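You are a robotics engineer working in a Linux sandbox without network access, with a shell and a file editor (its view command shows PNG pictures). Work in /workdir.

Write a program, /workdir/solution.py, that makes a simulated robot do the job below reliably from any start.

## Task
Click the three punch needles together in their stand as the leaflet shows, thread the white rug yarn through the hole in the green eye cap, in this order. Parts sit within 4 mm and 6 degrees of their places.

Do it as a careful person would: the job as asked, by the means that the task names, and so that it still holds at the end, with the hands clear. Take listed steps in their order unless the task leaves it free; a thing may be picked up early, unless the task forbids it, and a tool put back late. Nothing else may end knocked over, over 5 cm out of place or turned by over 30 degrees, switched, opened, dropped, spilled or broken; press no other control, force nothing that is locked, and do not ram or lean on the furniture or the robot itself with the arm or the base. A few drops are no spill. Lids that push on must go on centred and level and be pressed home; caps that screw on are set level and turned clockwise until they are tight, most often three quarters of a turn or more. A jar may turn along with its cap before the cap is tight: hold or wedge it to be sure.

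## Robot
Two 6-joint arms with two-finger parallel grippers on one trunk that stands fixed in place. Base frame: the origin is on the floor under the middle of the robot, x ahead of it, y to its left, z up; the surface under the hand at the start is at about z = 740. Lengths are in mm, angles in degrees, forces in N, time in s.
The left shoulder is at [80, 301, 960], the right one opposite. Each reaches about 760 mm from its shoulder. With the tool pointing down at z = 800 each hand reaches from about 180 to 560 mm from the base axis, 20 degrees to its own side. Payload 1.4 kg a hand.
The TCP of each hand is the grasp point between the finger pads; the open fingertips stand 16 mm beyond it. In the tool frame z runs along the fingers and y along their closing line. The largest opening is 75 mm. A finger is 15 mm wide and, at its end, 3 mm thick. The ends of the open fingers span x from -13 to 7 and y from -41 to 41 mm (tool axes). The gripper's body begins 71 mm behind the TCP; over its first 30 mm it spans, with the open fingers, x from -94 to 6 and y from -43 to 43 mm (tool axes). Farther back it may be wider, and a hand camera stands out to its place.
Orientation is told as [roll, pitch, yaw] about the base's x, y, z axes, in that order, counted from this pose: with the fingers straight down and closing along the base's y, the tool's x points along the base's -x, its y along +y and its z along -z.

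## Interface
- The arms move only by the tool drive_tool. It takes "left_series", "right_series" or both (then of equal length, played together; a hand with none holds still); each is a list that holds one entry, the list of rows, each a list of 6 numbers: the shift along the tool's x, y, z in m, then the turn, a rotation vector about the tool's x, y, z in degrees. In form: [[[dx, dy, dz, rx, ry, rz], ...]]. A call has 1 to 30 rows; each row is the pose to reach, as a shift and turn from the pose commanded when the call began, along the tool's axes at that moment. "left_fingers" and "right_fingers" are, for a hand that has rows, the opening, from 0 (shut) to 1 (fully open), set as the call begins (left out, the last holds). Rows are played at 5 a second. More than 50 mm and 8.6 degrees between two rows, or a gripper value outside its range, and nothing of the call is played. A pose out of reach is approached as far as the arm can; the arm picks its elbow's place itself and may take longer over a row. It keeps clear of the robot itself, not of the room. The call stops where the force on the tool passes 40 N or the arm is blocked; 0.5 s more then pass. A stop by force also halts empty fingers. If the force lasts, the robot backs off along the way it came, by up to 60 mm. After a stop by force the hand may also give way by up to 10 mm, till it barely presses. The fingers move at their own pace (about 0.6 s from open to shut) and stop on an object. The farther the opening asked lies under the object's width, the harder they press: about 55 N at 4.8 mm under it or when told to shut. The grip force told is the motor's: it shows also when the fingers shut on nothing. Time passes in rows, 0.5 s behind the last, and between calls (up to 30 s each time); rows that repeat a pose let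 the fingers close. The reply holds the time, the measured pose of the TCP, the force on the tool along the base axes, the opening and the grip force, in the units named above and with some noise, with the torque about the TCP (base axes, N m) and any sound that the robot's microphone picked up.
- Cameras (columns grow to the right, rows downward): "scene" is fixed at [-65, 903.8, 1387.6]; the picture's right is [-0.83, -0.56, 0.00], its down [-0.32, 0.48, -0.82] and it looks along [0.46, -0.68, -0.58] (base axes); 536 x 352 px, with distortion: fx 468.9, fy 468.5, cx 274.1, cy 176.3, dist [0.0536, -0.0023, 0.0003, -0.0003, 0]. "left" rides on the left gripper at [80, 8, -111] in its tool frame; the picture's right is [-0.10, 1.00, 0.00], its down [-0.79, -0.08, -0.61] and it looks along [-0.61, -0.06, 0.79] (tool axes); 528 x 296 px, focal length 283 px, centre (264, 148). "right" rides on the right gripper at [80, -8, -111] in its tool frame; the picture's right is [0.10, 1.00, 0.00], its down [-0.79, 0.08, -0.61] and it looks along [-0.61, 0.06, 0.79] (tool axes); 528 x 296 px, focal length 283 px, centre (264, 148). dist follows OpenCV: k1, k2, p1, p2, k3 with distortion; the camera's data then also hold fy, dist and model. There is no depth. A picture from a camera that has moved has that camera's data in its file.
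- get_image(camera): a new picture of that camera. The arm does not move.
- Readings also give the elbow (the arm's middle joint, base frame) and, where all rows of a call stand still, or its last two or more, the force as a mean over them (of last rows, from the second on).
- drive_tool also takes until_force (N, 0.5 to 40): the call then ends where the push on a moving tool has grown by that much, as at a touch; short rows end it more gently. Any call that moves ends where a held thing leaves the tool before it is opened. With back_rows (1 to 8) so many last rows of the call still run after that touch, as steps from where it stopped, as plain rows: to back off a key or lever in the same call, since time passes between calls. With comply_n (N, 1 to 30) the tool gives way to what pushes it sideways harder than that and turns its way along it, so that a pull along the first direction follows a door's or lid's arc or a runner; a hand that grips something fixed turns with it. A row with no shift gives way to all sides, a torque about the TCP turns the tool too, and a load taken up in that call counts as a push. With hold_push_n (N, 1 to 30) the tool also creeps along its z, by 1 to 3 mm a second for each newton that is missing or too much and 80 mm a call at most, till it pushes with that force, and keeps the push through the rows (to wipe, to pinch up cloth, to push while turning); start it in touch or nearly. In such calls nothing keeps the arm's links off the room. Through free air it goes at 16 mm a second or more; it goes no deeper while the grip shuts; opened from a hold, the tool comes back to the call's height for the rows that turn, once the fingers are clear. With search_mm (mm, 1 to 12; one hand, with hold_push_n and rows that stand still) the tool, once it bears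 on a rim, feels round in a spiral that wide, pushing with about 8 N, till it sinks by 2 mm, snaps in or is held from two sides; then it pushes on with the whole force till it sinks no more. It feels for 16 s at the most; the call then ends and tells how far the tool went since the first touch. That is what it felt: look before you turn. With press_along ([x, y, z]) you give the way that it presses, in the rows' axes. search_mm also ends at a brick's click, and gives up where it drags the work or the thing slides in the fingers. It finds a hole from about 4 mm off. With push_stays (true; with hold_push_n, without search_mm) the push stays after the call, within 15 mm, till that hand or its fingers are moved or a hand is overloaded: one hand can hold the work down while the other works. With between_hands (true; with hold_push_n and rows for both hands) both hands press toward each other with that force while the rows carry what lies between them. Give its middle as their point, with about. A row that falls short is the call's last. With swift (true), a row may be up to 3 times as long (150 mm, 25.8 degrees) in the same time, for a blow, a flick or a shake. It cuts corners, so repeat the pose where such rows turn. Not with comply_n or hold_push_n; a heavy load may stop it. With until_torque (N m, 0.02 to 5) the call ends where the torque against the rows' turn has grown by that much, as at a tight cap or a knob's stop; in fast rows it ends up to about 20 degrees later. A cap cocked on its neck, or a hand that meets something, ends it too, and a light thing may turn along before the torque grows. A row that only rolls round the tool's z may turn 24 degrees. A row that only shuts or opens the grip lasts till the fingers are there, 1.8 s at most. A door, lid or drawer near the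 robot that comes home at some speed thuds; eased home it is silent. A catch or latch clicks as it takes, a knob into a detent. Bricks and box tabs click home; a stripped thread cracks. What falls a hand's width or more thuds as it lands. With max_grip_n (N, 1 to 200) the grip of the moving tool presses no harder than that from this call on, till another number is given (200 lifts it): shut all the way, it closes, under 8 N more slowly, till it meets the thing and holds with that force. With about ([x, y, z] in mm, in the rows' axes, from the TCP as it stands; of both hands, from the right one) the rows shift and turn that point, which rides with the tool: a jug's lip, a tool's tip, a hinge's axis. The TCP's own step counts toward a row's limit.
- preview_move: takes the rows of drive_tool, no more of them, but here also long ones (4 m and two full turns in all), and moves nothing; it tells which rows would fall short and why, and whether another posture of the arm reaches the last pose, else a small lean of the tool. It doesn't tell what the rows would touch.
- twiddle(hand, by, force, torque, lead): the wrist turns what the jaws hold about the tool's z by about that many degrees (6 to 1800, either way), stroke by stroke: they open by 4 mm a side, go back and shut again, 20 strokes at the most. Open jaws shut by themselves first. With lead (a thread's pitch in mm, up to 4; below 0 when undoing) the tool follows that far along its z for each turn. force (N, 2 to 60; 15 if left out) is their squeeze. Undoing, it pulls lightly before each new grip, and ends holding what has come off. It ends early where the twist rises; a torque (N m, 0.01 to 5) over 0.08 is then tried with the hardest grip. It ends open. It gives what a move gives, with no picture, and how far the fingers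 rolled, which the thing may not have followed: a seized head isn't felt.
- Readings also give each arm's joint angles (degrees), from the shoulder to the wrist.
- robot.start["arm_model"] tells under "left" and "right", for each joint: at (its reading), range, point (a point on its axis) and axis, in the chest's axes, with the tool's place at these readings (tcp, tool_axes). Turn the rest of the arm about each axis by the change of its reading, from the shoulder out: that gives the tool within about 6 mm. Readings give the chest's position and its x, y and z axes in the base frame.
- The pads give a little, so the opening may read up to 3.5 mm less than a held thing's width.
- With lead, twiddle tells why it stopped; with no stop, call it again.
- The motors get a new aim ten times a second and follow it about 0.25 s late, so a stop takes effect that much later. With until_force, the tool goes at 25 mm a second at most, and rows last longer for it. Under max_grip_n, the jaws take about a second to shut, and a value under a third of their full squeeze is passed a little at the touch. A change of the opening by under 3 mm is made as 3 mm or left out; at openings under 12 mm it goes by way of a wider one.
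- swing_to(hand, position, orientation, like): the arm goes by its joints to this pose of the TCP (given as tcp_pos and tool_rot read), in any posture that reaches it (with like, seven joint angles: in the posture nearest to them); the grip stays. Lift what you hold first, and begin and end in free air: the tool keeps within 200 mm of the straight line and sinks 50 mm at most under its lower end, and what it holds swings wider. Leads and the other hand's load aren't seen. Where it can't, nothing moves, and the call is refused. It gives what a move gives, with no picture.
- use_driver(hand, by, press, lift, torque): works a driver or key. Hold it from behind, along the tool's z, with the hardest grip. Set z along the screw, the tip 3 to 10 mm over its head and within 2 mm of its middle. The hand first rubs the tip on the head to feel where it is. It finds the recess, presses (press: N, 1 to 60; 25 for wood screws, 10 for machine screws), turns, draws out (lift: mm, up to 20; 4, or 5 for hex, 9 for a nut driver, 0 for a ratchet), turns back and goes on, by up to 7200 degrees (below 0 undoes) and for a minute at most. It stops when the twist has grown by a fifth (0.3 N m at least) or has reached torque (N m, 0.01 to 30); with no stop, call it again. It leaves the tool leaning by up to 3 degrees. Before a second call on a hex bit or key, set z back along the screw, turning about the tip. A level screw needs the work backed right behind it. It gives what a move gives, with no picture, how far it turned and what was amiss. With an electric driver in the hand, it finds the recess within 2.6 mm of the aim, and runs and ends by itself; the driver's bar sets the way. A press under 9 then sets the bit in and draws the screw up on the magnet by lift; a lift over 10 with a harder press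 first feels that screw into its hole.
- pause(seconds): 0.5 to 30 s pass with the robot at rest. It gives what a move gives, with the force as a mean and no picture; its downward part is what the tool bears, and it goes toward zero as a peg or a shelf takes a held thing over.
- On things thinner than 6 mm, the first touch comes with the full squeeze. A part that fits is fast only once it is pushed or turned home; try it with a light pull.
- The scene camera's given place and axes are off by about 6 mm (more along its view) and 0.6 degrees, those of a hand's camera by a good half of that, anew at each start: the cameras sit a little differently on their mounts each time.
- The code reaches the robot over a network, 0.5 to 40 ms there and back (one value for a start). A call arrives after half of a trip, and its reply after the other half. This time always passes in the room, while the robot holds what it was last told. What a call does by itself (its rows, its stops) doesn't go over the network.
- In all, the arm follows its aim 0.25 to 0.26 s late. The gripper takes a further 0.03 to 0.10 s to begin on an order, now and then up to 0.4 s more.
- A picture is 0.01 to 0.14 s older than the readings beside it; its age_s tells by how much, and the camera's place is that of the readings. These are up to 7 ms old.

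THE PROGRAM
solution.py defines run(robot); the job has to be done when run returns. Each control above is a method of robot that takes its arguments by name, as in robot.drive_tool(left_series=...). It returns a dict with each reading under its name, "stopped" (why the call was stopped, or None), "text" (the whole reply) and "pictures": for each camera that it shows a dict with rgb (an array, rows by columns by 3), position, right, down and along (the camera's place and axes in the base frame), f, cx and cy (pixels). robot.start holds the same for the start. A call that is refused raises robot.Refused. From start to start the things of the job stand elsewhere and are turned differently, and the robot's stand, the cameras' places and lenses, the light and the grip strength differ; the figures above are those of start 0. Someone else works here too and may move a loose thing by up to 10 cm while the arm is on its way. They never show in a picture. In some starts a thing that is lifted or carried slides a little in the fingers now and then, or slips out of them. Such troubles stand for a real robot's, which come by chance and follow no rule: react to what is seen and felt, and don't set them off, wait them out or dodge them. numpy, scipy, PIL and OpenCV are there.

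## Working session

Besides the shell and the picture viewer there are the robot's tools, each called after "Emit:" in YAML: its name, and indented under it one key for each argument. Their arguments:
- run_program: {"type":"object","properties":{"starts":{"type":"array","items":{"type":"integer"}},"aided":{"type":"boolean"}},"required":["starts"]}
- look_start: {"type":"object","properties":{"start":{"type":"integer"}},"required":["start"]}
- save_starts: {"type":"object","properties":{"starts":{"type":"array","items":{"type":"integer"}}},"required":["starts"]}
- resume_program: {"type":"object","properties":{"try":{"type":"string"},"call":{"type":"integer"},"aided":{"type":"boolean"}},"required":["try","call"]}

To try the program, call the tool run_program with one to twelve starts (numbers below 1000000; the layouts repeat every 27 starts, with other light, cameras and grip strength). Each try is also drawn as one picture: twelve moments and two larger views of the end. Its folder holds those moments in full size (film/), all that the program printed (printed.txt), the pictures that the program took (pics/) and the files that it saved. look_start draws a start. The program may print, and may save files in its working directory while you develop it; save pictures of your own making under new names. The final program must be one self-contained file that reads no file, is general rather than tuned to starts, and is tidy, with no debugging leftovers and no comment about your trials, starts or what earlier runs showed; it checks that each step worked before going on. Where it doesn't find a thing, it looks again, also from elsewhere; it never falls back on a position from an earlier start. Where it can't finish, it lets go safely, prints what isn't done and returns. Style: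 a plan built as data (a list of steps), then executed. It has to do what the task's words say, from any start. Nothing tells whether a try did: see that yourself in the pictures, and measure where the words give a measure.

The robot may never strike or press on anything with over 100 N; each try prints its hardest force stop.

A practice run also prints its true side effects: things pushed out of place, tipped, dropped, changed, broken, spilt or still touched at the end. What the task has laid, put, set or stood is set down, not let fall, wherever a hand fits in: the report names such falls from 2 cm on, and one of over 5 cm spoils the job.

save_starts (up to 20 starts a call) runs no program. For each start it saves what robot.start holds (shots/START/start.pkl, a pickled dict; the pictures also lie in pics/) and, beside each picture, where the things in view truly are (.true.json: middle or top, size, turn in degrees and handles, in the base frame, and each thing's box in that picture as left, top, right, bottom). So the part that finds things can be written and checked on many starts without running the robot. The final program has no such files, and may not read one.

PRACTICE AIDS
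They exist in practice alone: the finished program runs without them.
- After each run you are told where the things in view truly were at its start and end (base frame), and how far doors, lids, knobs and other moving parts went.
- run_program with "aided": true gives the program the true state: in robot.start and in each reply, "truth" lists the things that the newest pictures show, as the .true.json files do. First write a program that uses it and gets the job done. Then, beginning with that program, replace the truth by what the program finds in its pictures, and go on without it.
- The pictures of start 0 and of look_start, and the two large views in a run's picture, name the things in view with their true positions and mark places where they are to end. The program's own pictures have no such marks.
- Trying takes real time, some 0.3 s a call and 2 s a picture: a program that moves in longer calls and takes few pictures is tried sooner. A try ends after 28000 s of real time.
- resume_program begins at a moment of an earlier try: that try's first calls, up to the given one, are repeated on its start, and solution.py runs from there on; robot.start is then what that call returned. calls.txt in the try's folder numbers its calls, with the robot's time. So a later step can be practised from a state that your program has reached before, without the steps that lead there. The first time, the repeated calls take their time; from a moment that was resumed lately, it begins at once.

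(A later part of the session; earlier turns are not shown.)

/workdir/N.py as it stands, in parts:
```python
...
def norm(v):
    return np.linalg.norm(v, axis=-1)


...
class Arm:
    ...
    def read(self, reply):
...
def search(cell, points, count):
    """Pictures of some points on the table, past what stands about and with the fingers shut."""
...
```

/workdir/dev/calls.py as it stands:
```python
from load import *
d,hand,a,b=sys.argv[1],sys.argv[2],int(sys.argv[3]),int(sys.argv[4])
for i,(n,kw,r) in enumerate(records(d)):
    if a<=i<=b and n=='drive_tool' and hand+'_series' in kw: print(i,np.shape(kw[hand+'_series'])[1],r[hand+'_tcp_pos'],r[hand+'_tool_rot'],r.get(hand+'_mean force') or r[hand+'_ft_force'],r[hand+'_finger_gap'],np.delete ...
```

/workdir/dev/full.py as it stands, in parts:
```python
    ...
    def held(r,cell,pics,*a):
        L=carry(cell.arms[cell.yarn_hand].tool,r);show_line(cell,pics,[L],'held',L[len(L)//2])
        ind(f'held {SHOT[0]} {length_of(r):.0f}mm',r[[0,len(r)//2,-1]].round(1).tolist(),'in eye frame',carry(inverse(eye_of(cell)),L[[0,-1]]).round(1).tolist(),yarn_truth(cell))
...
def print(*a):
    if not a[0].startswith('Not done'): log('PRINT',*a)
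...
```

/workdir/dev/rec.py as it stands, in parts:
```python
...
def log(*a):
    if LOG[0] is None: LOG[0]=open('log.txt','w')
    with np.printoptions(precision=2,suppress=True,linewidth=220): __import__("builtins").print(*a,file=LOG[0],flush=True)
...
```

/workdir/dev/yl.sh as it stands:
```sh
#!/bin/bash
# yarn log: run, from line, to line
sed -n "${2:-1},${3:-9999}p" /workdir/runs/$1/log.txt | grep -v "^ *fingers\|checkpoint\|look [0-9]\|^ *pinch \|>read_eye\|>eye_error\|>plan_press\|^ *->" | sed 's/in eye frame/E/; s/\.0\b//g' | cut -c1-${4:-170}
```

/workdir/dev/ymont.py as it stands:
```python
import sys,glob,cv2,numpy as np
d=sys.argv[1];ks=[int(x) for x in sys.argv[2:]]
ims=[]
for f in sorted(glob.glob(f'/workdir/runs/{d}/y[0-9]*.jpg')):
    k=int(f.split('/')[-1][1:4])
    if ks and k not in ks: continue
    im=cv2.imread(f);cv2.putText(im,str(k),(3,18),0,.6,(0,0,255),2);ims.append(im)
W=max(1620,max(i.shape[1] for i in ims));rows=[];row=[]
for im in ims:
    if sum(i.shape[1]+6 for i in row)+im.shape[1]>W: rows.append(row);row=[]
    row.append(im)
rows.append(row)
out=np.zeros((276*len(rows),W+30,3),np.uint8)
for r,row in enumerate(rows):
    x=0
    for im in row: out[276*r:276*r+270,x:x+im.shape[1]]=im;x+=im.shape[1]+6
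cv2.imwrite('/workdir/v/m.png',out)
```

```bash
cd /workdir && export OMP_NUM_THREADS=1 OPENBLAS_NUM_THREADS=1 && python3 dev/ymont.py 040_start82 220 222 230 232 240 242 251 253 259 261 275 280 285 340 342 && cd dev && python3 calls.py 040_start82 right 827 848 2>&1 | cut -c1-200
```

```text
828 1 [586.9, -194.4, 810.3] [13.4, 7.8, -79.4] [-3.06, -0.55, 0.06] 13.9 [ 4 57 62 49 81 85] 
829 30 [592.3, -146.3, 792.5] [-8.7, -17.9, 76.9] [-0.3, -1.0, 1.1] 13.9 [ 17  64  49  50  79 -57] 
831 5 [592.5, -145.5, 767.8] [-8.7, -18.0, 76.8] [-1.1, -0.9, 1.2] 13.9 [ 17  66  51  46  79 -57] 
832 1 [592.3, -146.1, 763.8] [-8.8, -18.0, 76.8] [1.0, 1.0, 1.9] 13.9 [ 17  66  52  45  79 -57] 
833 3 [592.2, -146.0, 763.6] [-8.8, -18.0, 76.8] [0.37, -0.16, 1.29] 13.9 [ 17  66  52  45  79 -57] 
834 3 [592.4, -145.1, 759.2] [-9.0, -18.2, 76.9] [-3.5, -1.2, 4.5] 13.9 [ 17  66  53  44  79 -57] 
835 3 [592.6, -145.2, 759.5] [-9.1, -18.3, 76.9] [-1.55, -0.81, 2.81] 13.9 [ 17  66  53  44  79 -57] 
836 3 [592.5, -145.1, 759.2] [-9.1, -18.2, 77.2] [-2.4, -1.5, 5.0] 13.9 [ 17  66  53  44  79 -57] 
837 3 [592.7, -145.4, 759.5] [-9.2, -18.2, 77.2] [1.74, 0.28, 3.03] 13.9 [ 17  66  53  44  79 -57] 
838 3 [592.7, -145.4, 759.5] [-9.2, -18.2, 77.2] [2.55, 0.6, 2.76] 13.9 [ 17  66  53  44  79 -57] 
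839 3 [592.7, -145.4, 759.5] [-9.2, -18.2, 77.2] [2.41, 0.18, 2.76] 13.9 [ 17  66  53  44  79 -57] 
840 3 [592.7, -145.2, 759.2] [-9.3, -18.3, 77.3] [0.5, -1.1, 4.7] 14.3 [ 17  66  53  43  79 -57] 
841 3 [592.7, -145.2, 759.3] [-9.3, -18.3, 77.3] [0.73, -0.12, 4.53] 14.3 [ 17  66  53  43  79 -57] 
842 1 [592.4, -145.5, 758.3] [-9.2, -18.3, 77.3] [-2.46, -1.04, 3.56] 0.0 [ 17  66  53  44  79 -57] 
843 2 [592.4, -145.5, 758.4] [-9.2, -18.3, 77.3] [-1.99, -0.94, 3.2] 0.0 [ 17  66  53  44  79 -57] 
844 7 [593.0, -151.7, 804.1] [-8.7, -17.8, 76.2] [-0.1, 0.2, -2.0] 0.0 [ 16  63  48  52  79 -57] 
846 4 [605.4, -159.3, 815.5] [-8.9, -17.6, 76.4] [-7.9, -1.6, 0.5] 0.0 [ 15  67  38  58  79 -58] 
847 2 [605.4, -159.3, 815.7] [-8.9, -17.7, 76.4] [-7.03, -1.37, -0.12] 0.0 [ 15  67  38  58  79 -58] 
```

View /workdir/v/m.png

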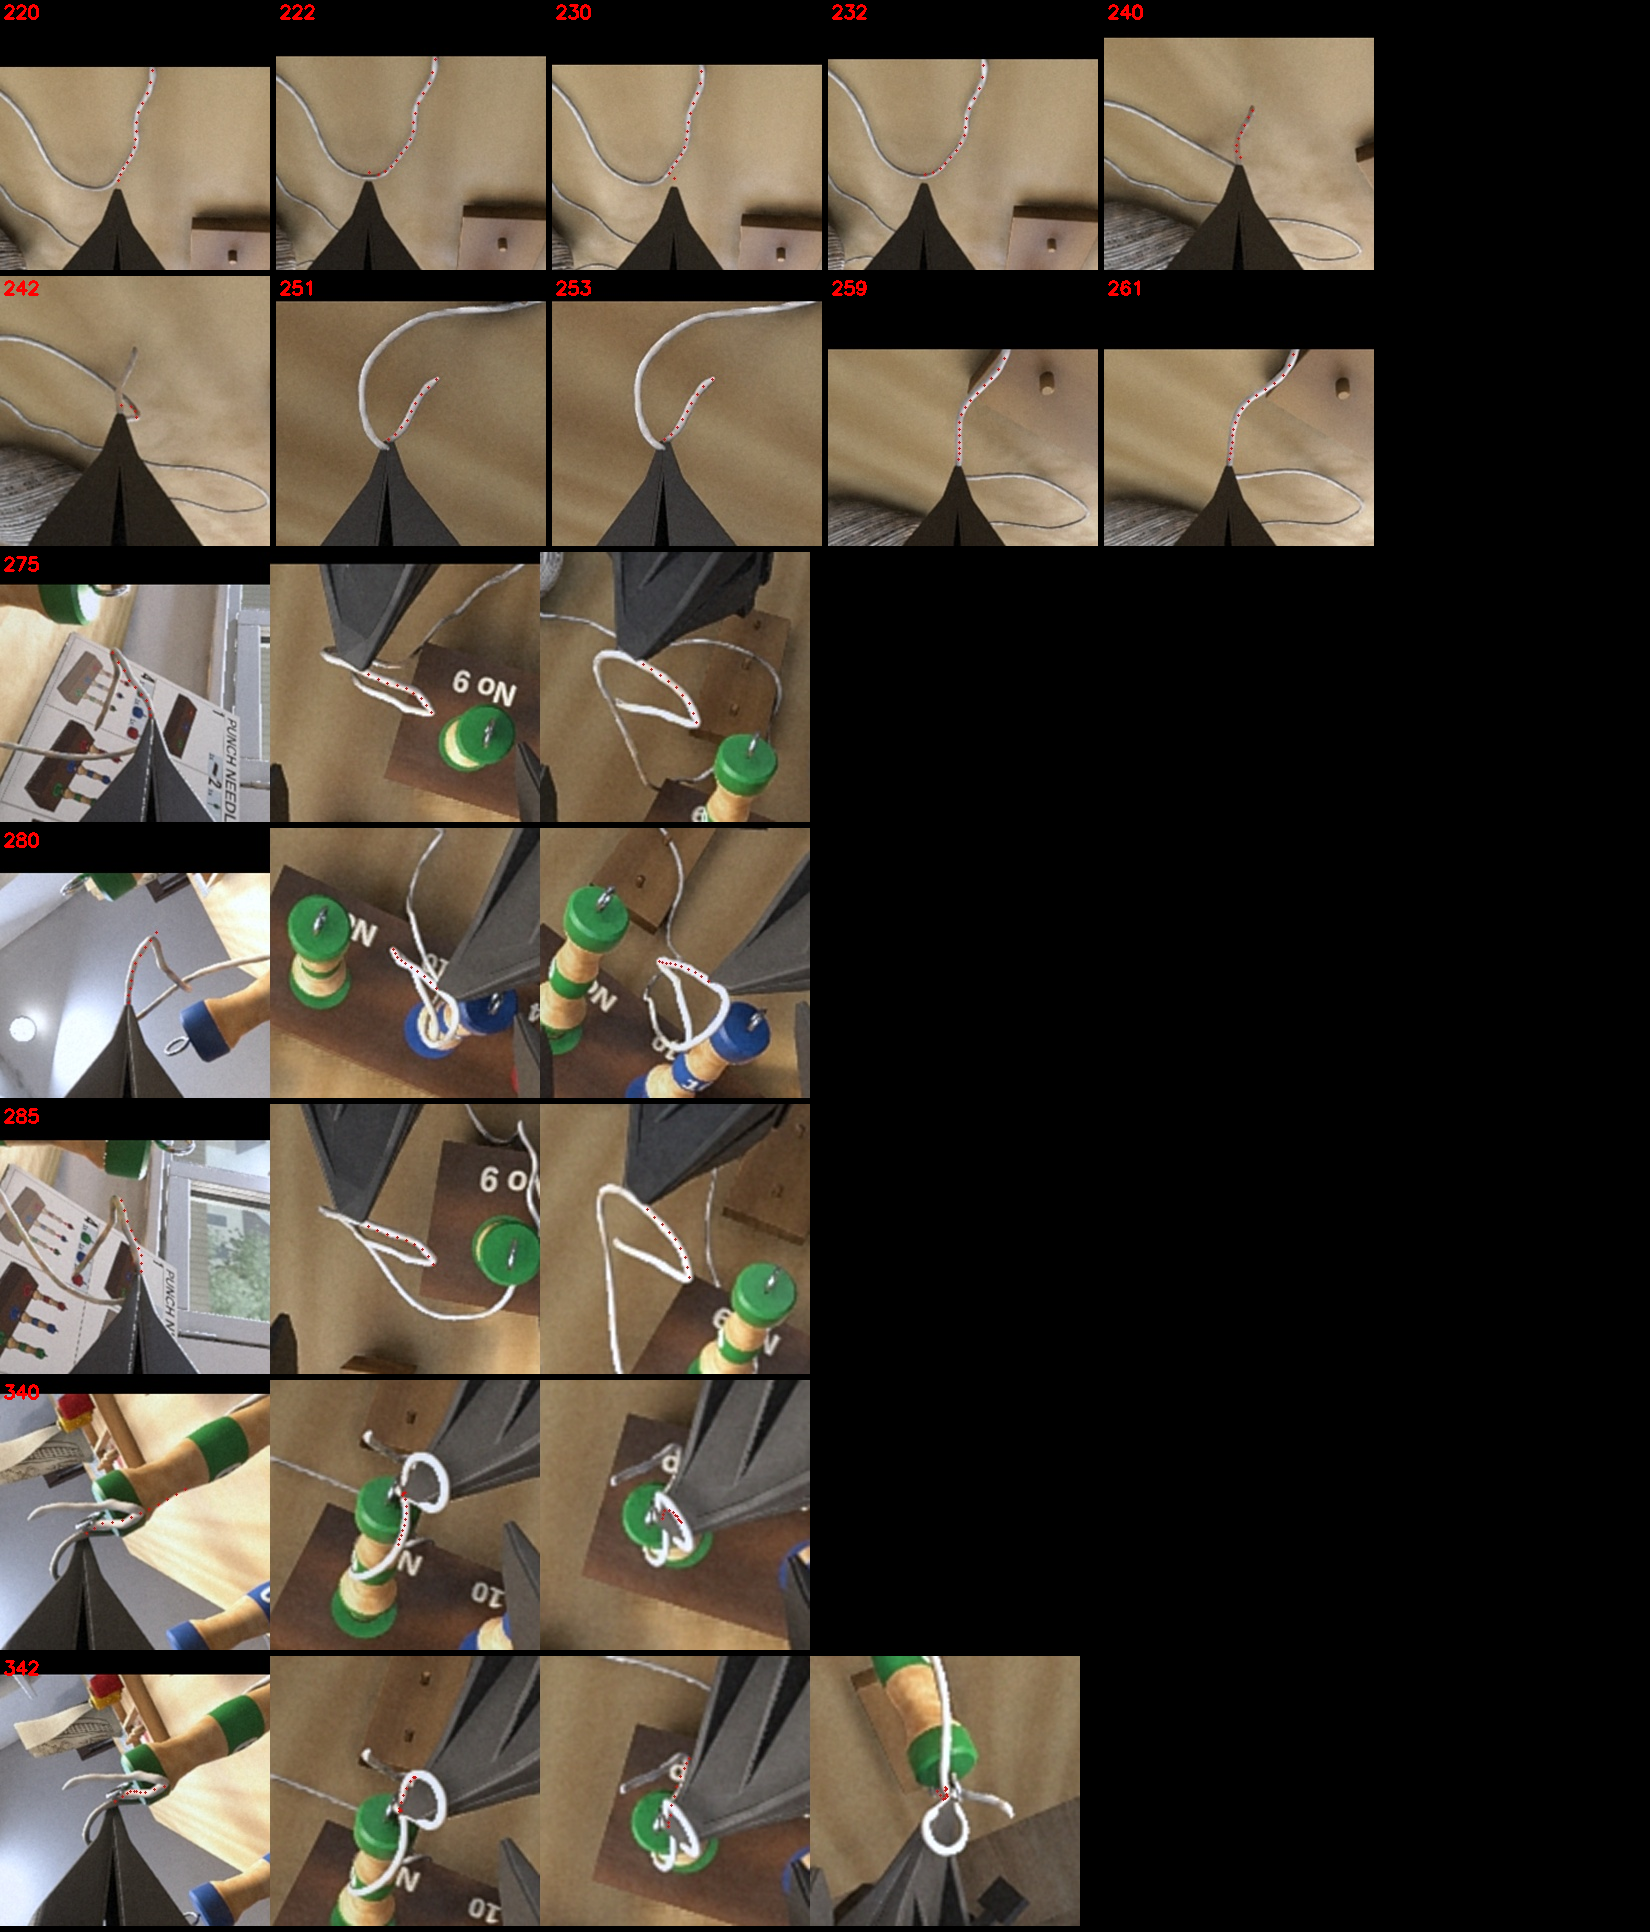

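```bash
cd /workdir && for s in 96 68 107; do echo "== $s"; L=$(grep -n ">take_yarn" runs/040_start$s/log.txt | head -1 | cut -d: -f1); dev/yl.sh 040_start$s $L 5000 175 | grep -v "^ *feed \(left\|right\) .*xx\|>close_on\|eye error\|>square_eye" | sed 's/capyaw.*//' | head -75; done
```

```text
== 96
>take_yarn [call 750]
   feed left 0.5 ('in', 59)
   feed right 0.81 ('in', 86)
  >find_yarn [call 750]
   yarn end [ 650. -325.  742.] dir -83 len 729
  >pinch_yarn right out38 side1 [-15.  16.   8.] s0.24 [call 755]
     held 205 36mm [[1.6, -0, 16.7], [17.9, 3, 21.4], [32.8, 11.4, 25.6]] E [[384.2, 92.2, -116.6], [417.9, 99.2, -118.2]] 
     held 207 0mm [[1.6, -0, 16.7], [1.6, -0, 16.7], [1.6, -0, 16.7]] E [[376.4, 102, -105.1], [376.4, 102, -105.1]] 
  >find_yarn [call 787]
   yarn end [ 654. -322.  742.] dir -85 len 723
  >pinch_yarn right out38 side-1 [-29. -30.  -9.] s0.20 [call 790]
     held 211 0mm [[10.7, -0, 11], [10.7, -0, 11], [10.7, -0, 11]] E [[368.2, 82.8, -118.4], [368.2, 82.8, -118.4]] 
     held 213 0mm [[10.7, -0, 11], [10.7, -0, 11], [10.7, -0, 11]] E [[376.3, 68.8, -114.6], [376.3, 68.8, -114.6]] 
  >find_yarn [call 817]
   yarn end [ 658. -322.  742.] dir -83 len 720
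  >pinch_yarn right out55 side-1 [13. 25. -9.] s0.16 [call 820]
     held 217 26mm [[1, -0, 18.3], [13.6, -0, 24.3], [24.3, -0.4, 29.3]] E [[359.6, 100.5, -110.1], [335.9, 110.4, -109.9]] 
     held 219 68mm [[1, -0, 18.3], [16.9, 16.7, 25.8], [0.8, 45.3, 18.2]] E [[356.8, 86.3, -101.7], [375.2, 127.2, -95.6]] 
  >lay_yarn [call 850]
     feed left 0.5 ('in', 75)
     feed right 0.85 ('in', 85)
  >find_yarn [call 856]
   yarn end [ 470. -112.  742.] dir 86 len 39
  >pinch_yarn right out29 side1 [-13.   6.  -0.] s0.82 [call 859]
     held 223 24mm [[4.7, -0, 15.3], [16.6, 0.8, 16.5], [27.4, 5.7, 17.6]] E [[233.6, -87, -112.1], [210.7, -81.5, -112.1]] 
     held 225 24mm [[4.7, -0, 15.3], [16.7, 0.3, 16.5], [27.7, 4.5, 17.6]] E [[234.3, -101, -102.6], [211.2, -96.6, -102.6]] 
>feed_yarn [call 883]
   feed right 0.54 ('in', 70)
   held 230 22mm [[4.5, 0.7, 17.2], [15.1, -1.6, 22.3], [21.8, -7.4, 25.3]] E [[42.7, 4.2, 0.4], [25.7, 5.4, -11.4]] 
   feed right 0.5 ('in', 69)
   held 235 24mm [[4.6, 0.4, 16.2], [15.1, -1.5, 21.7], [25.2, -7.1, 23.6]] E [[41.9, 4.4, -1.1], [21.5, 3, -11.8]] 
   feed right 0.31 ('in', 86)
   held 240 28mm [[4.6, 1.1, 16.2], [17.2, -1.2, 21.6], [23.4, -12.1, 25.6]] E [[42.2, -1.8, 6], [20.8, 1.8, -6.1]] 
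   feed right 0 None
  >lay_yarn [call 910]
     feed left 0.71 ('in', 48)
     feed right 0.91 ('in', 87)
  TROUBLE the yarn does not go into the eye
PRINT Could not push the yarn into the green eye: the yarn does not go into the eye
>recover [call 917]
>take_yarn [call 919]
   feed left 0.91 ('in', 38)
   feed right 0.87 ('in', 84)
  >find_yarn [call 919]
  >pinch_yarn right out38 side1 [ 0. -0. -0.] s1.00 [call 995]
     held 273 44mm [[6.8, -0, 14], [28.7, 1.1, 14], [49.7, 5.6, 14]] E [[269.4, -94.9, -114], [265.7, -138, -113.8]] 
     held 275 44mm [[6.8, -0, 14], [28.7, 1, 14], [49.8, 5.6, 14]] E [[286.3, -94.2, -103.3], [282.6, -137.5, -103]] 
  >lay_yarn [call 1021]
     feed left 0.5 ('in', 75)
     feed right 0.85 ('in', 83)
  >find_yarn [call 1026]
   yarn end [ 822. -107.  742.] dir -4 len 174
  >pinch_yarn right out167 side1 [-30.  13.  -6.] s0.42 [call 1035]
     held 281 66mm [[2.3, -0, 16.3], [21.6, 22.9, 20.6], [50.6, 24.1, 27.1]] E [[286.3, 47.7, -112], [241.7, 79.7, -109.1]] 
     held 283 68mm [[2.3, -0, 16.3], [22.6, 25.1, 20.9], [51.5, 31.6, 27.3]] E [[287.4, 34.2, -105], [243.3, 73.9, -101]] 
  >lay_yarn [call 1061]
     feed left 0.5 ('in', 76)
     feed right 0.86 ('in', 85)
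  >find_yarn [call 1066]
  >pinch_yarn right out38 side1 [0. 0. 0.] s1.00 [call 1138]
     held 313 48mm [[6.8, -0, 14], [23.4, -16.3, 14], [43.8, -28, 14]] E [[349.8, -60.5, -111.9], [342.4, -106.3, -112]] 
     held 315 48mm [[6.8, -0, 14], [23.4, -16.3, 14], [43.9, -27.9, 14]] E [[360.9, -69, -102.1], [353.4, -114.8, -102.5]] 
  >lay_yarn [call 1158]
     feed left 0.5 ('in', 63)
     feed right 0.88 ('in', 82)
  >find_yarn [call 1163]
   yarn end [ 462. -213.  742.] dir 138 len 243
  >pinch_yarn right out38 side1 [ 0. -0. -0.] s1.00 [call 1168]
     held 320 34mm [[6.8, -0, 14], [23.6, 3.2, 14], [39.3, 3.4, 14]] E [[333.8, -66.7, -114.5], [308.4, -87.3, -114.5]] 
     held 322 36mm [[6.8, -0, 14], [23.7, 6.2, 14], [37.9, 16.5, 14]] E [[344.9, -75.2, -104.6], [311.2, -85.3, -104.5]] 
>feed_yarn [call 1189]
   feed right 0.84 ('in', 72)
   held 327 36mm [[6.7, -1.3, 13.4], [23.9, -0.4, 18.5], [38.1, -1.3, 28.5]] E [[51.6, 0.8, 8.3], [21.6, 13.9, -3.7]] 
   feed right 0.7 ('in', 89)
   held 332 36mm [[6.7, -0, 14], [23.5, 0.5, 20], [38.7, -0.3, 29]] E [[54.1, 10.3, -1.1], [20.1, 1.3, 2.4]] 
== 68
>take_yarn [call 865]
   feed left 0.23 ('in', 84)
   feed right 0.29 ('out', 74)
  >find_yarn [call 865]
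   yarn end [ 586. -230.  742.] dir -24 len 498
  >pinch_yarn right out38 side1 [29. 12. -2.] s0.30 [call 869]
     held 237 34mm [[2.4, -0, 16.3], [19.2, 5.1, 19.9], [34.4, 7.3, 23.2]] E [[-39.9, -345.4, -112.6], [-24.5, -375.2, -112.5]] 
     held 239 34mm [[2.4, -0, 16.3], [19.2, 5.1, 19.9], [34.4, 7.3, 23.2]] E [[-27.9, -333.8, -99.2], [-12.6, -363.6, -99.2]] 
>feed_yarn [call 900]
   feed right 0 None
  >lay_yarn [call 900]
     feed left 0.16 ('in', 88)
     feed right 0.19 ('out', 68)
  TROUBLE the yarn does not go into the eye
PRINT Could not push the yarn into the green eye: the yarn does not go into the eye
>recover [call 906]
>take_yarn [call 908]
   feed left 0.12 ('in', 80)
   feed right 0.26 ('out', 76)
  >find_yarn [call 908]
   yarn end [376. -10. 742.] dir 151 len 156
  >pinch_yarn right out38 side1 [-0. -0. -0.] s1.00 [call 913]
     held 244 36mm [[6.8, -0, 14], [24.1, 4.3, 14], [41.6, 7.1, 14]] E [[-183.1, -154.3, -111.3], [-214.4, -137.4, -111.3]] 
     held 246 36mm [[6.8, -0, 14], [24.1, 4.3, 14], [41.6, 7.1, 14]] E [[-187.2, -169.1, -101.1], [-218.5, -152.2, -101.1]] 
>feed_yarn [call 939]
   feed right 0.32 ('out', 86)
   held 251 36mm [[6.7, 0.1, 13], [22.5, 6.8, 17.8], [38.4, 12.2, 22.7]] E [[-53, -0.2, 14.6], [-23.4, 8, -2.7]] 
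  >push_in [call 950]
   held 255 34mm [[6.7, 0.1, 13], [23.3, 2.8, 18.8], [37.7, 6.4, 24.3]] E [[-3.9, -2.2, 2.3], [26, 5.9, -10.4]] 
   feed right 0.27 ('out', 87)
   held 261 36mm [[6.7, 0.1, 13], [22.8, 5.5, 18.5], [38.8, 10.6, 23.6]] E [[-52.6, -6.1, 8.8], [-18.9, 1.4, 0.9]] 
  >push_in [call 979]
   held 265 36mm [[6.7, 0.1, 13], [22.1, 7.4, 17.5], [37.2, 15.1, 22.8]] E [[-6.2, -1.5, 1], [26.5, 2.8, -11.5]] 
>draw_yarn [call 997]
  >hand_over [call 997]
     take left 0.18 [ 23.   2. -11.]
    >take_end left [call 997]
    >leave_yarn right [call 1005]
     pull left 85 [ 95. -26. -52.]
    >leave_yarn left [call 1011]
  >hanging_end [call 1015]
     through 271 [(70, [12, -8, -59]), (70, [-4, -33, -45])] 
    TROUBLE no hand can get over the green cap
  TROUBLE no hand can get over the green cap
PRINT Could not turn the eye of the green cap across the stand: no hand can get over the green cap
>recover [call 1045]
>take_yarn [call 1047]
>feed_yarn [call 1047]
>draw_yarn [call 1047]
  >hanging_end [call 1047]
     through 284 [(70, [12, -8, -60]), (70, [-4, -28, -47])] 
    TROUBLE no hand can get over the green cap
  TROUBLE no hand can get over the green cap
PRINT Could not turn the eye of the green cap across the stand: no hand can get over the green cap
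>recover [call 1079]
>take_yarn [call 1081]
>feed_yarn [call 1081]
>draw_yarn [call 1081]
  >hanging_end [call 1081]
     through 297 [(66, [15, -9, -56]), (62, [-6, -35, -28])] 
>check_yarn [call 1105]
  >hanging_end [call 1105]
     through 307 [(70, [13, -9, -57]), (70, [-3, -41, -37])] 
END calls 1118 cpu 301 fails 12 left 3 ['click the green handle home']
== 107
>take_yarn [call 704]
   feed left 0.32 ('out', 9)
   feed right 0 None
  >find_yarn [call 704]
   yarn end [531. -55. 742.] dir -120 len 558
  >pinch_yarn left out33 side1 [-9. 16. 10.] s0.31 [call 706]
    TROUBLE something is in the way of the left hand
  TROUBLE something is in the way of the left hand
PRINT Could not take the end of the yarn: something is in the way of the left hand
>recover [call 718]
>take_yarn [call 721]
   feed left 0.32 ('out', 8)
   feed right 0 None
  >find_yarn [call 721]
   yarn end [533. -59. 742.] dir -116 len 567
  >pinch_yarn right out38 side-1 [-25.   9.  -6.] s0.37 [call 723]
     held 199 68mm [[3.5, -0, 15.9], [21.8, 19.5, 18.8], [-10.4, 23.8, 13.6]] E [[-400.3, -228, -107], [-409.1, -254.2, -104.7]] 
     held 201 68mm [[3.5, -0, 15.9], [19.1, 19.6, 18.4], [-12.8, 28.8, 13.2]] E [[-406.1, -211.6, -101], [-416.3, -243.1, -98.4]] 
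  >lay_yarn [call 750]
     feed left 0.28 ('out', 20)
     feed right 0 None
  >find_yarn [call 756]
   yarn end [447.  48. 742.] dir 79 len 219
  >pinch_yarn left out43 side1 [-0. -0.  0.] s1.00 [call 785]
     held 214 42mm [[6.8, -0, 14], [28.6, -2, 14], [48.5, -3.5, 14]] E [[-396.2, -114.8, -111.5], [-355.2, -123.7, -111.4]] 
     held 216 42mm [[6.8, -0, 14], [28.7, -1.4, 14], [48.6, -2.7, 14]] E [[-392, -101.9, -102], [-351.2, -111.6, -101.9]] 
>feed_yarn [call 812]
   feed left 0.23 ('out', 16)
   held 221 44mm [[6.8, 0.3, 13], [28, -1.8, 14], [48.8, -4.7, 19.2]] E [[-59.3, -13.8, 2.4], [-19.7, -0, -6.5]] 
  >push_in [call 821]
   held 225 40mm [[6.7, -0.3, 15], [25.3, -3.4, 18.9], [42.8, -7.5, 27.2]] E [[-5.2, -2.8, -1.5], [27.6, 10.6, -17]] 
   feed left 0.37 ('out', 11)
   held 231 44mm [[6.8, 0.5, 11], [27.6, -2, 16.5], [47.3, -4, 23.9]] E [[-64.4, 2.5, 5.4], [-22.8, -1.9, -3.7]] 
  >push_in [call 848]
   held 235 40mm [[6.7, -0.8, 12.9], [24.3, -5.1, 19.8], [41, -9.8, 29]] E [[-5.2, -0.1, 0.1], [31.7, 1.5, -12.3]] 
>draw_yarn [call 860]
  >hand_over [call 860]
     take right 0 [12.  1. -4.]
    >leave_yarn left [call 860]
  >hanging_end [call 863]
     through 239 [(28, [23, 1, 12]), (50, [-32, 6, -37])] 
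   take left 0.99 [14.  2.  9.]
   take right 0 [6. 1. 2.]
  >take_end left [call 872]
   pull left 87 [ 96. -15. -30.]
  >leave_yarn left [call 881]
  >hanging_end [call 885]
     through 245 [(70, [21, 8, -59]), (70, [-37, -1, -53])] 
>check_yarn [call 910]
  >hanging_end [call 910]
     through 258 [(70, [11, 17, -60]), (70, [-23, -31, -53])] 
END calls 917 cpu 186 fails 1 left 0 []
```

```bash
cd /workdir && for s in 78 92 98 102 104 97 100; do echo "== $s"; L=$(grep -n ">take_yarn" runs/040_start$s/log.txt | head -1 | cut -d: -f1); dev/yl.sh 040_start$s $L 5000 175 | grep ">pinch\|>push_in\|>lay_yarn\|>take_end\|through\|>draw" | cut -c1-70 | tr -s ' ' | tr '\n' ';' | cut -c1-900; echo; done
```

```text
== 78
 >pinch_yarn right out38 side1 [ 0. -0. -0.] s1.00 [call 760]; >push_in [call 790];>draw_yarn [call 808]; >take_end left [call 808]; through 231 [(70, [-19, -7, -58]), (70, [29, 2, -61])] capyaw -88; through 244 [(66, [-19, -13, -51]), (70, [30, 1, -63])] capyaw -8;

== 92
 >pinch_yarn right out38 side1 [-0. -0. -0.] s1.00 [call 849]; >push_in [call 882];>draw_yarn [call 897]; >take_end left [call 897]; through 249 [(70, [-18, -5, -56]), (70, [31, 4, -60])] capyaw 90 ; through 262 [(64, [-24, -12, -49]), (70, [31, 3, -62])] capyaw 90;

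== 98
 >pinch_yarn right out38 side1 [-0. -0. -0.] s1.00 [call 725]; >push_in [call 757]; >push_in [call 784];>draw_yarn [call 800]; >take_end left [call 800]; through 234 [(70, [-17, -8, -59]), (68, [26, 4, -57])] capyaw 89 ; through 247 None capyaw 89 tip [-14. 19. -42.]; through 251 [(48, [-22, -8, -35]), (70, [-19, -4, -10])] capyaw 8;

== 102
 >pinch_yarn right out38 side1 [ 6. 0. -0.] s0.98 [call 802]; >push_in [call 833];>draw_yarn [call 851]; >take_end left [call 851]; through 235 [(70, [-21, -7, -56]), (70, [30, 1, -62])] capyaw -72; through 253 [(70, [-24, 1, -58]), (70, [28, -2, -61])] capyaw -88;

== 104
 >pinch_yarn right out38 side1 [-3. -3. 2.] s0.93 [call 728]; >push_in [call 764]; >push_in [call 806];>draw_yarn [call 828]; >take_end left [call 828]; through 231 [(70, [32, 1, -59]), (54, [-30, 25, -35])] capyaw 177; through 249 [(70, [37, -4, -58]), (70, [-33, 34, -46])] capyaw -1;

== 97
 >pinch_yarn right out38 side1 [ 0. -0. -0.] s1.00 [call 740]; >push_in [call 774]; >push_in [call 800]; >push_in [call 833]; >push_in [call 864];>draw_yarn [call 883]; >take_end left [call 883]; through 248 [(70, [-16, -14, -57]), (70, [37, 19, -54])] capyaw -; through 261 [(70, [-18, -13, -60]), (70, [37, 16, -52])] capyaw -;

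== 100
 >pinch_yarn right out38 side1 [-0. 0. -0.] s1.00 [call 695]; >push_in [call 728];>draw_yarn [call 745]; >take_end left [call 745]; through 216 [(70, [-18, -19, -57]), (70, [24, 9, -61])] capyaw 89; through 229 [(70, [-20, -17, -61]), (70, [24, 10, -59])] capyaw 8;
```

```bash
cd /workdir && cat dev/t_push.py dev/t_in.py; for s in 97 98 104; do echo "== $s"; L=$(grep -n ">feed_yarn" runs/040_start$s/log.txt | head -1 | cut -d: -f1); dev/yl.sh 040_start$s $L 5000 175 | sed '/>draw_yarn/,$d' | sed 's/tip \[.*//'; done
```

```text
from looks import *
import re,ast
def attempts(d):
    L=open(f'/workdir/runs/{d}/log.txt').read().split('\n');f=False;out=[];hand=None
    for l in L:
        if '>feed_yarn' in l: f=True;pre=None
        if re.search('>draw_yarn|>recover|>lay_yarn',l): f=False
        if not f: continue
        if m:=re.match(r' *feed (\w+)',l): hand=m[1]
        if m:=re.match(r' *held (\d+) (\d+)mm (\[\[.*?\]\]) in eye frame (\[\[.*?\]\])',l):
            e=np.array(ast.literal_eval(m[4]));h=np.array(ast.literal_eval(m[3]))
            if abs(e[0,0])>30: pre=(int(m[1]),h,e)
            elif pre: out.append((hand,*pre,int(m[1]),e));pre=None
    return out
for d in sys.argv[1:]:
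    A=attempts(d)
    if not A: continue
    R=list(records(d));ims=[i for i,r in enumerate(R) if r[0]=='get_image']
    LK={}
    want={a[1]+1 for a in A}
    for k,n,cell,p,T in looks(d):
        if k in want: LK[k]=(cell,p)
    for hand,k,h,e,k2,e2 in A:
        cell,p=LK[k+1]
        # the call of that picture
        i=[i for i in ims if hand+'_joint angles' in R[i-1][2] and np.abs(np.delete(R[i-1][2][hand+'_joint angles'],2)-p.postures[hand]).max()<0.45][0]
        j=i-1
        while R[j][0]!='get_image': j-=1
        print(d,k,hand,'q',p.postures[hand].round(),'after',e2.round().tolist())
        E=inverse(eye_of(cell));slack=np.zeros(6);prev=None
        for c in range(j-12,i):
            n,kw,r=R[c]
            if n!='drive_tool' or hand+'_series' not in kw: continue
            told=pose(told_rotation(r[hand+'_tool_rot']),r[hand+'_tcp_pos']);m=np.delete(r[hand+'_joint angles'],2);x=solve_joints(hand,told);m=x if np.all(np.abs(x-m)<.6) else m
            if prev is not None: slack=np.clip(slack+m-prev,-PLAY,PLAY)
            prev=m
            if c>j:
                T=E@cell.belief.tool(hand,m-slack)
                print('    ',c,np.shape(kw[hand+'_series'])[1],'tip',carry(T,h[-1]).round(1),'root',carry(T,h[0]).round(1),'f',np.round(r.get(hand+'_mean force') or r[hand+'_ft_force']))
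from looks import *
d=sys.argv[1];rows=[]
groups=[[int(x) for x in g.split(',')] for g in sys.argv[2:]];want={k for g in groups for k in g};LK={}
for k,n,cell,p,T in looks(d):
    if k in want:
        p.place=p.after;LK[k]=(cell,p)
for g in groups:
    row=[]
    for k in g:
        cell,p=LK[k];E=eye_of(cell);ring=carry(E,EYE_RADIUS*heading(np.arange(0,360,30.))[:,[2,0,1]])
        half=int(np.clip(28*p.f[0]/norm(p.local(pos(E))),20,80))
        im=crop(p,pos(E),half,8,ring);row.append(cv2.resize(im,(440,440)))
    rows.append(np.hstack(row))
cv2.imwrite('/workdir/v/m.png',np.vstack(rows))
== 97
>feed_yarn [call 765]
   feed right 0.98 ('in', 80)
   held 208 36mm [[6.8, 0.2, 15], [22.8, -3, 20.9], [38.4, -5.6, 27.4]] E [[55.5, 0.5, -1.7], [24, 11.2, -10.9]] capyaw -85 
  >push_in [call 774]
   held 212 34mm [[6.8, 1.2, 14.8], [18.9, 13.8, 12], [29.5, 24.5, 7.3]] E [[6, -0.6, 3.9], [-17.6, -4.7, 27.2]] capyaw -85 
   feed right 0.86 ('in', 76)
   held 218 34mm [[6.8, -0, 14], [21.8, -2.9, 23.1], [32.8, -9.9, 32]] E [[53.1, -5.8, 1], [23, 3.6, -9.4]] capyaw -85 
  >push_in [call 800]
   held 222 36mm [[6.8, 1.2, 14.7], [20.7, 11.4, 9.9], [33.6, 19.1, 0.8]] E [[5.6, 0.3, 3.1], [-15.7, -13.2, 27.5]] capyaw -85 
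   feed right 0.29 ('in', 66)
   held 228 32mm [[6.8, 0.4, 14.9], [21.7, 1.7, 19.6], [36.3, -0.3, 24]] E [[50.8, -3.4, 9.3], [19.9, -4.5, 9.9]] capyaw -85 
  >push_in [call 833]
   held 232 40mm [[6.8, 1.3, 14.5], [19.3, 14.4, 6.2], [29.1, 28.5, -3.8]] E [[4.4, 1.8, 3.6], [-11, -7.2, 39]] capyaw -85 
   feed right 0.77 ('in', 68)
   held 238 34mm [[6.7, -0.6, 15.3], [22.5, 7.3, 17.8], [36.5, 14.4, 17]] E [[51.1, -4.7, -0.8], [21.3, -2.2, 14]] capyaw -85 
  >push_in [call 864]
   held 242 36mm [[6.8, 0.3, 14.9], [23.8, 4.6, 17.8], [40.5, 9.7, 18.1]] E [[5.5, 1.1, 2.3], [-28.2, 0.6, 12.1]] capyaw -85 
== 98
>feed_yarn [call 748]
   feed right 0.85 ('in', 75)
   held 214 36mm [[6.8, -0, 14], [24.1, 2.8, 13], [41.4, 5.6, 10.6]] E [[55.8, -0.5, -5.9], [20.8, -4, -2.8]] capyaw 89 
  >push_in [call 757]
   held 218 40mm [[6.8, 0.3, 15], [15.1, 17.9, 13.7], [24.5, 35.1, 10.9]] E [[5.3, -0.2, 4.5], [-16.4, 3, 37.2]] capyaw 89 
   feed right 0.9 ('in', 84)
   held 224 36mm [[6.7, 0.1, 15], [22, 8, 18.2], [37.8, 14, 22.6]] E [[55.8, 0.4, -1.6], [25, 12.6, 9.4]] capyaw 89 
  >push_in [call 784]
   held 228 36mm [[6.7, 0.1, 15], [22.7, 6.3, 18.9], [38.9, 10.6, 23.6]] E [[5.4, -2, 2.9], [-26.3, 11, 9.7]] capyaw 89 
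== 104
>feed_yarn [call 755]
   feed right 0.74 ('out', 66)
   held 206 34mm [[7.7, 0.4, 14.8], [24.6, 5.8, 13.5], [39.9, 8, 11.9]] E [[-53.8, 2.3, 1.4], [-20.9, 0.6, -2.5]] capyaw 177 
  >push_in [call 764]
   held 210 34mm [[7.7, -0.5, 15.2], [18.6, -10.7, 5.9], [24.9, -23.2, -0.8]] E [[-6.2, -0, 2.4], [4.9, 23.9, -17]] capyaw 177 
   feed right 0.77 ('out', 40)
   held 216 34mm [[7.7, 0.1, 15.3], [24, -5.4, 10.7], [37, -13.4, 9.1]] E [[-51.2, 7.9, -5.2], [-21.4, 19.8, -12.4]] capyaw 177 
   feed right 0.66 ('out', 32)
   held 221 34mm [[7.7, 0.4, 15.3], [24.5, 2.7, 9.7], [39.2, 1.7, 4.4]] E [[-52.2, 6.1, -3.1], [-27.2, -8, 13.9]] capyaw 177 
  >push_in [call 806]
   held 225 34mm [[7.6, -0, 13.9], [24.7, 3.8, 11.8], [40.3, 3, 10.6]] E [[-3.5, 2.8, -0.1], [20.9, -14.8, 13.3]] capyaw 177 
```

```bash
cd /workdir && cat > dev/pinches.py <<'EOF'
import re,glob,sys,numpy as np
rows=[]
for f in sorted(glob.glob('/workdir/runs/03[7-9]_*/log.txt')+glob.glob('/workdir/runs/04*_*/log.txt')):
    L=open(f).read().split('\n')
    for i,l in enumerate(L):
        m=re.search(r'>pinch_yarn (\w+) out(\d+) side(-?1) \[(.*?)\] s([\d.]+) \[call (\d+)',l)
        if not m: continue
        a=[round(float(x)) for x in m[4].split()];held=[];nxt=None;prev=None;tr=''
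        for x in L[:i][::-1]:
            if (k:=re.search(r'yarn end \[(.*?)\]',x)): prev=np.array(k[1].split(),float);break
        for x in L[i+1:]:
            if (k:=re.search(r'held (\d+) (\d+)mm',x)) and len(held)<2: held.append((int(k[1]),int(k[2])))
            if 'TROUBLE' in x and not held: tr='TROUBLE'
            if '>feed_yarn' in x: nxt='feed';break
            if '>pinch_yarn' in x: break
            if (k:=re.search(r'yarn end \[(.*?)\]',x)): nxt=round(np.linalg.norm(np.array(k[1].split(),float)-prev)) if prev is not None else None;break
        rows.append((abs(a[2]),f.split('/')[3],m[1][0],m[2],m[3],a,held,nxt,tr,m[6]))
for r in sorted(rows):
    if r[0]>=3 or abs(r[5][1])>5 or r[7]!='feed': print(*r[1:])
print(len(rows))
EOF
python3 dev/pinches.py
```

```text
039_start59 r 38 1 [0, 0, 0] [(222, 56), (224, 64)] 245  771
039_start64 r 38 1 [-14, 6, 0] [(225, 68), (227, 38)] feed  852
039_start76 r 38 1 [0, 0, 0] [(326, 22), (328, 0)] 160  1091
039_start76 r 38 1 [1, 0, 0] [(429, 0), (431, 0)] 32  1375
040_start96 r 29 1 [-13, 6, 0] [(223, 24), (225, 24)] feed  859
040_start96 r 38 1 [0, 0, 0] [(273, 44), (275, 44)] 352  995
040_start96 r 38 1 [0, 0, 0] [(313, 48), (315, 48)] 375  1138
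039_start64 r 75 1 [12, -9, 1] [(219, 68), (221, 68)] 188  820
039_start76 r 33 1 [5, 0, -1] [(436, 0), (438, 0)] 198  1413
040_start68 r 38 1 [29, 12, -2] [(237, 34), (239, 34)] feed  869
039_start59 r 38 1 [-7, -3, 3] [(229, 36), (231, 36)] feed  807
040_start82 r 38 1 [25, -21, 4] [(240, 28), (242, 14)] 210  902
039_start76 r 160 1 [-5, -10, -5] [(304, 68), (306, 68)] 472  1017
039_start76 r 23 -1 [-42, 11, -6] [(467, 0), (469, 0)] None  1513
040_start107 r 38 -1 [-25, 9, -6] [(199, 68), (201, 68)] 137  723
040_start82 r 38 1 [-8, -23, 6] [(259, 58), (261, 60)] 212  986
040_start96 r 167 1 [-30, 13, -6] [(281, 66), (283, 68)] None  1035
040_start96 r 38 1 [-15, 16, 8] [(205, 36), (207, 0)] 5  755
040_start82 r 38 1 [-3, -17, 9] [(230, 52), (232, 56)] 4  864
040_start82 r 38 1 [4, -16, 9] [(220, 52), (222, 60)] 13  827
040_start96 r 38 -1 [-29, -30, -9] [(211, 0), (213, 0)] 4  790
040_start96 r 55 -1 [13, 25, -9] [(217, 26), (219, 68)] 282  820
039_start64 r 38 -1 [-33, 3, 10] [] 2 TROUBLE 774
039_start76 l 29 -1 [-17, -6, -10] [(271, 24), (273, 34)] 8  913
040_start107 l 33 1 [-9, 16, 10] [] 4 TROUBLE 706
040_start82 r 38 1 [-29, 10, 10] [(361, 0), (363, 0)] 49  1289
49
```

```bash
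cd /workdir && export OMP_NUM_THREADS=1 OPENBLAS_NUM_THREADS=1 && python3 dev/ymont.py 040_start97 208 212 218 222 228 232 238 && cd dev && timeout 400 python3 t_push.py 040_start97 040_start98 2>&1 | cut -c1-150
```

```text
040_start97 208 right q [ 40.  34. 130. -62. 122.  91.] after [[6.0, -1.0, 4.0], [-18.0, -5.0, 27.0]]
     775 9 tip [ 4.6 -1.2  2.9] root [ 36.2 -11.7  11.9] f [ 1.  1. -3.]
     776 1 tip [ 2.6 -1.6 -1.3] root [ 34.2 -11.7   8. ] f [-1. -0. -2.]
     777 1 tip [ 3.1 -1.   0.3] root [ 34.7 -11.3   9.2] f [ 1. -1. -3.]
     778 2 tip [-2.4 -0.4 -0.1] root [29.  -9.8 10.7] f [-1. -0. -3.]
     779 2 tip [-7.5 -0.  -1.5] root [24.5 -9.   7.8] f [-1. -0. -2.]
     780 1 tip [-15.2   1.9  -2.5] root [16.2 -8.3  7.5] f [-1. -1. -2.]
     781 1 tip [-13.2   2.3  -3.7] root [18.  -8.1  6.3] f [-1. -1. -2.]
     782 1 tip [-18.2   7.4  -4.8] root [13.3 -3.1  4.4] f [-3. -2.  3.]
     783 1 tip [-25.1   9.2  -6.6] root [ 6.5 -0.5  2.7] f [-2. -2.  2.]
040_start97 218 right q [ 35.  34. 131. -61. 107. 100.] after [[6.0, 0.0, 3.0], [-16.0, -13.0, 28.0]]
     801 8 tip [ 4.7 -1.8  1.1] root [ 34.9 -11.3  11.1] f [ 1. -1. -2.]
     802 1 tip [ 1.7 -1.9  2. ] root [ 30.7 -13.8  12.6] f [ 0. -1. -3.]
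     803 1 tip [ 3.3 -0.9 -1.5] root [ 31.7 -13.   10.6] f [ 0. -1. -2.]
     804 1 tip [ 3.  -0.4  0.4] root [ 31.6 -12.5  12. ] f [-2.  0. -0.]
     805 2 tip [-1.4  2.2  0.6] root [27.8 -9.6 11. ] f [-2. -2. -1.]
     806 1 tip [3.2 0.6 0.1] root [ 32.2 -11.7  10.4] f [1. 0. 0.]
     807 2 tip [-1.4 -0.2 -1. ] root [ 27.2 -11.7  11.1] f [-1.  0. -1.]
     808 1 tip [-1.5 -0.1 -0.7] root [ 27.1 -11.6  11.3] f [-1. -0. -2.]
     809 1 tip [-2.3  0.1  0.9] root [ 26.4 -11.3  13.1] f [ 0.  1. -5.]
     810 1 tip [-1.8  0.4  0.1] root [ 27.4 -11.2  10.6] f [-0. -3. -3.]
     811 1 tip [-1.3 -0.6 -3.6] root [ 27.6 -12.1   7.7] f [ 2. -0. -1.]
     812 1 tip [-1.7 -0.1 -1.7] root [ 27.5 -11.6   8.9] f [-1. -1. -4.]
     813 2 tip [-5.2  0.9 -3. ] root [ 24.1 -10.2   7.7] f [-2. -0. -2.]
     814 1 tip [-10.3   4.5  -5.3] root [19.4 -6.8  4. ] f [-2. -2.  3.]
     815 1 tip [-18.5   6.6  -6.2] root [11.5 -3.7  3.4] f [-4. -3.  3.]
     816 1 tip [-23.8   9.1  -7.7] root [ 6.3 -0.6  2.2] f [-3. -2.  2.]
040_start97 228 right q [ 32.  27. 125. -37.  97. 100.] after [[4.0, 2.0, 4.0], [-11.0, -7.0, 39.0]]
     834 7 tip [ 6.4 -3.1 -2.6] root [37.2 -1.9 -3.2] f [-3. -2.  0.]
     835 1 tip [2.4 1.6 1.3] root [33.3  1.2 -0.4] f [-2. -1.  1.]
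     836 1 tip [1.1 0.1 0.1] root [31.9  0.1 -1.2] f [-3. -2.  2.]
     837 1 tip [ 1.4  0.1 -0.6] root [32.3  0.2 -1.6] f [-3. -2.  2.]
     838 2 tip [-0.7 -0.2  0.1] root [30.2 -0.3 -1.1] f [-2. -1.  1.]
     839 1 tip [-3.4 -1.8  0.8] root [27.5 -1.6 -0.7] f [-5.  1.  3.]
     840 1 tip [-2.  -0.5  0.9] root [28.8 -0.5 -0.4] f [-0. -0. -0.]
     841 2 tip [-7.7 -2.7  0.1] root [23.1 -2.8 -0.9] f [-1. -2. -0.]
     842 1 tip [-14.3  -4.    0.5] root [16.5 -3.  -0.2] f [-2. -2.  1.]
     843 1 tip [-13.3  -2.5   0.6] root [17.5 -1.7  0.2] f [-1. -2.  0.]
     844 1 tip [-19.   -1.4  -0.1] root [11.8  0.  -0.3] f [-3. -2. -1.]
     845 1 tip [-26.6  -0.9   0. ] root [ 4.3 -1.1 -0.4] f [-3. -3.  0.]
     846 1 tip [-25.6   1.5   2.1] root [5.2 1.2 2.1] f [-4. -3.  0.]
040_start97 238 right q [ 36.  28. 128. -45. 107.  98.] after [[6.0, 1.0, 2.0], [-28.0, 1.0, 12.0]]
     865 8 tip [ 5.5 -2.6 -1.8] root [ 35.5  -5.2 -16.4] f [-2. -1.  1.]
     866 1 tip [1.7 0.8 0.9] root [ 32.3  -0.6 -12.4] f [-2. -1.  2.]
     867 1 tip [1.7 1.3 2.6] root [ 31.3  -1.2 -12.6] f [-2. -1.  1.]
     868 1 tip [ 1.5  0.3 -0.1] root [ 31.6  -1.7 -14.5] f [-2. -0.  0.]
     869 2 tip [-3.7 -1.7  0.1] root [ 26.5  -4.6 -14. ] f [-0. -1.  2.]
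     870 1 tip [-2.4 -0.7  0.3] root [ 27.7  -4.  -13.9] f [-1. -1.  1.]
     871 2 tip [-6.1 -2.9  0.8] root [ 23.9  -5.7 -13.7] f [-0. -0. -0.]
     872 1 tip [-2.5 -0.   2. ] root [ 27.5  -3.4 -12.3] f [-1. -1.  1.]
     873 1 tip [-2.9 -0.5  0.7] root [ 27.4  -3.6 -13.1] f [-1. -2.  0.]
     874 2 tip [-6.5 -2.   2.8] root [ 23.3  -4.9 -12. ] f [-2. -4.  2.]
     875 1 tip [-12.2  -3.    4.8] root [17.9 -4.9 -9.7] f [-2. -1.  1.]
     876 1 tip [-12.8  -0.8   7.7] root [17.1 -2.8 -7. ] f [-2. -1.  2.]
     877 1 tip [-19.1   0.9  13.1] root [10.5 -0.6 -2.3] f [-3. -2. -1.]
     878 1 tip [-24.2   1.2  16.4] root [5.4 0.4 0.9] f [-2. -1.  0.]
040_start98 214 right q [ 45.  32. 122. -45. 127.  97.] after [[5.0, -0.0, 4.0], [-16.0, 3.0, 37.0]]
     758 7 tip [ 8.5  0.8 -0.1] root [43.3  4.5 -3.2] f [-2. -3.  1.]
     759 1 tip [ 1.9 -1.  -1.9] root [36.7  3.9 -3.6] f [-1. -2. -1.]
     760 1 tip [ 1.8  0.  -0.4] root [36.7  4.5 -2.6] f [-0. -1.  2.]
     761 2 tip [-0.7 -0.3 -1.6] root [33.9  5.5 -4.7] f [-1. -1. -0.]
     762 1 tip [-1.7 -0.4 -0.3] root [32.9  5.4 -4.1] f [-0. -0.  3.]
     763 2 tip [-6.4 -2.1 -1.6] root [28.   4.9 -4.4] f [-3. -3.  3.]
     764 1 tip [-12.6  -3.3   4.3] root [22.4  0.3  1.6] f [-2. -2.  1.]
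     765 1 tip [-14.   -3.2  -0.5] root [21.   0.4 -3. ] f [-2. -1. -2.]
     766 1 tip [-19.8  -3.    2.6] root [15.1  1.3  0.3] f [-1. -2.  2.]
     767 1 tip [-29.5  -5.3   6.3] root [5.1 0.4 3.5] f [-2. -2.  0.]
040_start98 224 right q [ 51.  41. 119. -59. 146.  96.] after [[5.0, -2.0, 3.0], [-26.0, 11.0, 10.0]]
     785 9 tip [8.5 0.9 2.2] root [ 39.4 -11.2  -8.6] f [-1. -2.  1.]
     786 1 tip [ 2.9 -0.1 -2.3] root [ 34.5 -11.7 -11.6] f [-2. -2.  1.]
     787 1 tip [ 3.  -0.1 -1.8] root [ 34.3 -11.7 -12. ] f [-1. -2. -2.]
     788 1 tip [ 2.9  0.  -1.4] root [ 34.  -11.6 -12.2] f [-2. -2.  3.]
     789 1 tip [ 3.   0.2 -0.3] root [ 33.9 -11.5 -11.6] f [-0. -1.  1.]
     790 2 tip [-2.2  0.6 -0.7] root [ 29.2 -10.5 -11. ] f [-0. -2.  1.]
     791 2 tip [-6.2  2.6 -0.3] root [25.8 -8.3 -8.9] f [-1. -3.  1.]
     792 1 tip [-13.3   3.9   2.5] root [18.1 -6.8 -8.1] f [-1. -2.  1.]
     793 1 tip [-20.1   6.2   7.7] root [11.7 -3.9 -2.5] f [-1. -1.  2.]
     794 1 tip [-23.4   9.2  13.8] root [ 7.5 -3.   3.1] f [-3. -4.  0.]
     795 1 tip [-25.8  10.8  11.8] root [ 5.2 -1.5  1.4] f [-2. -2.  0.]
```

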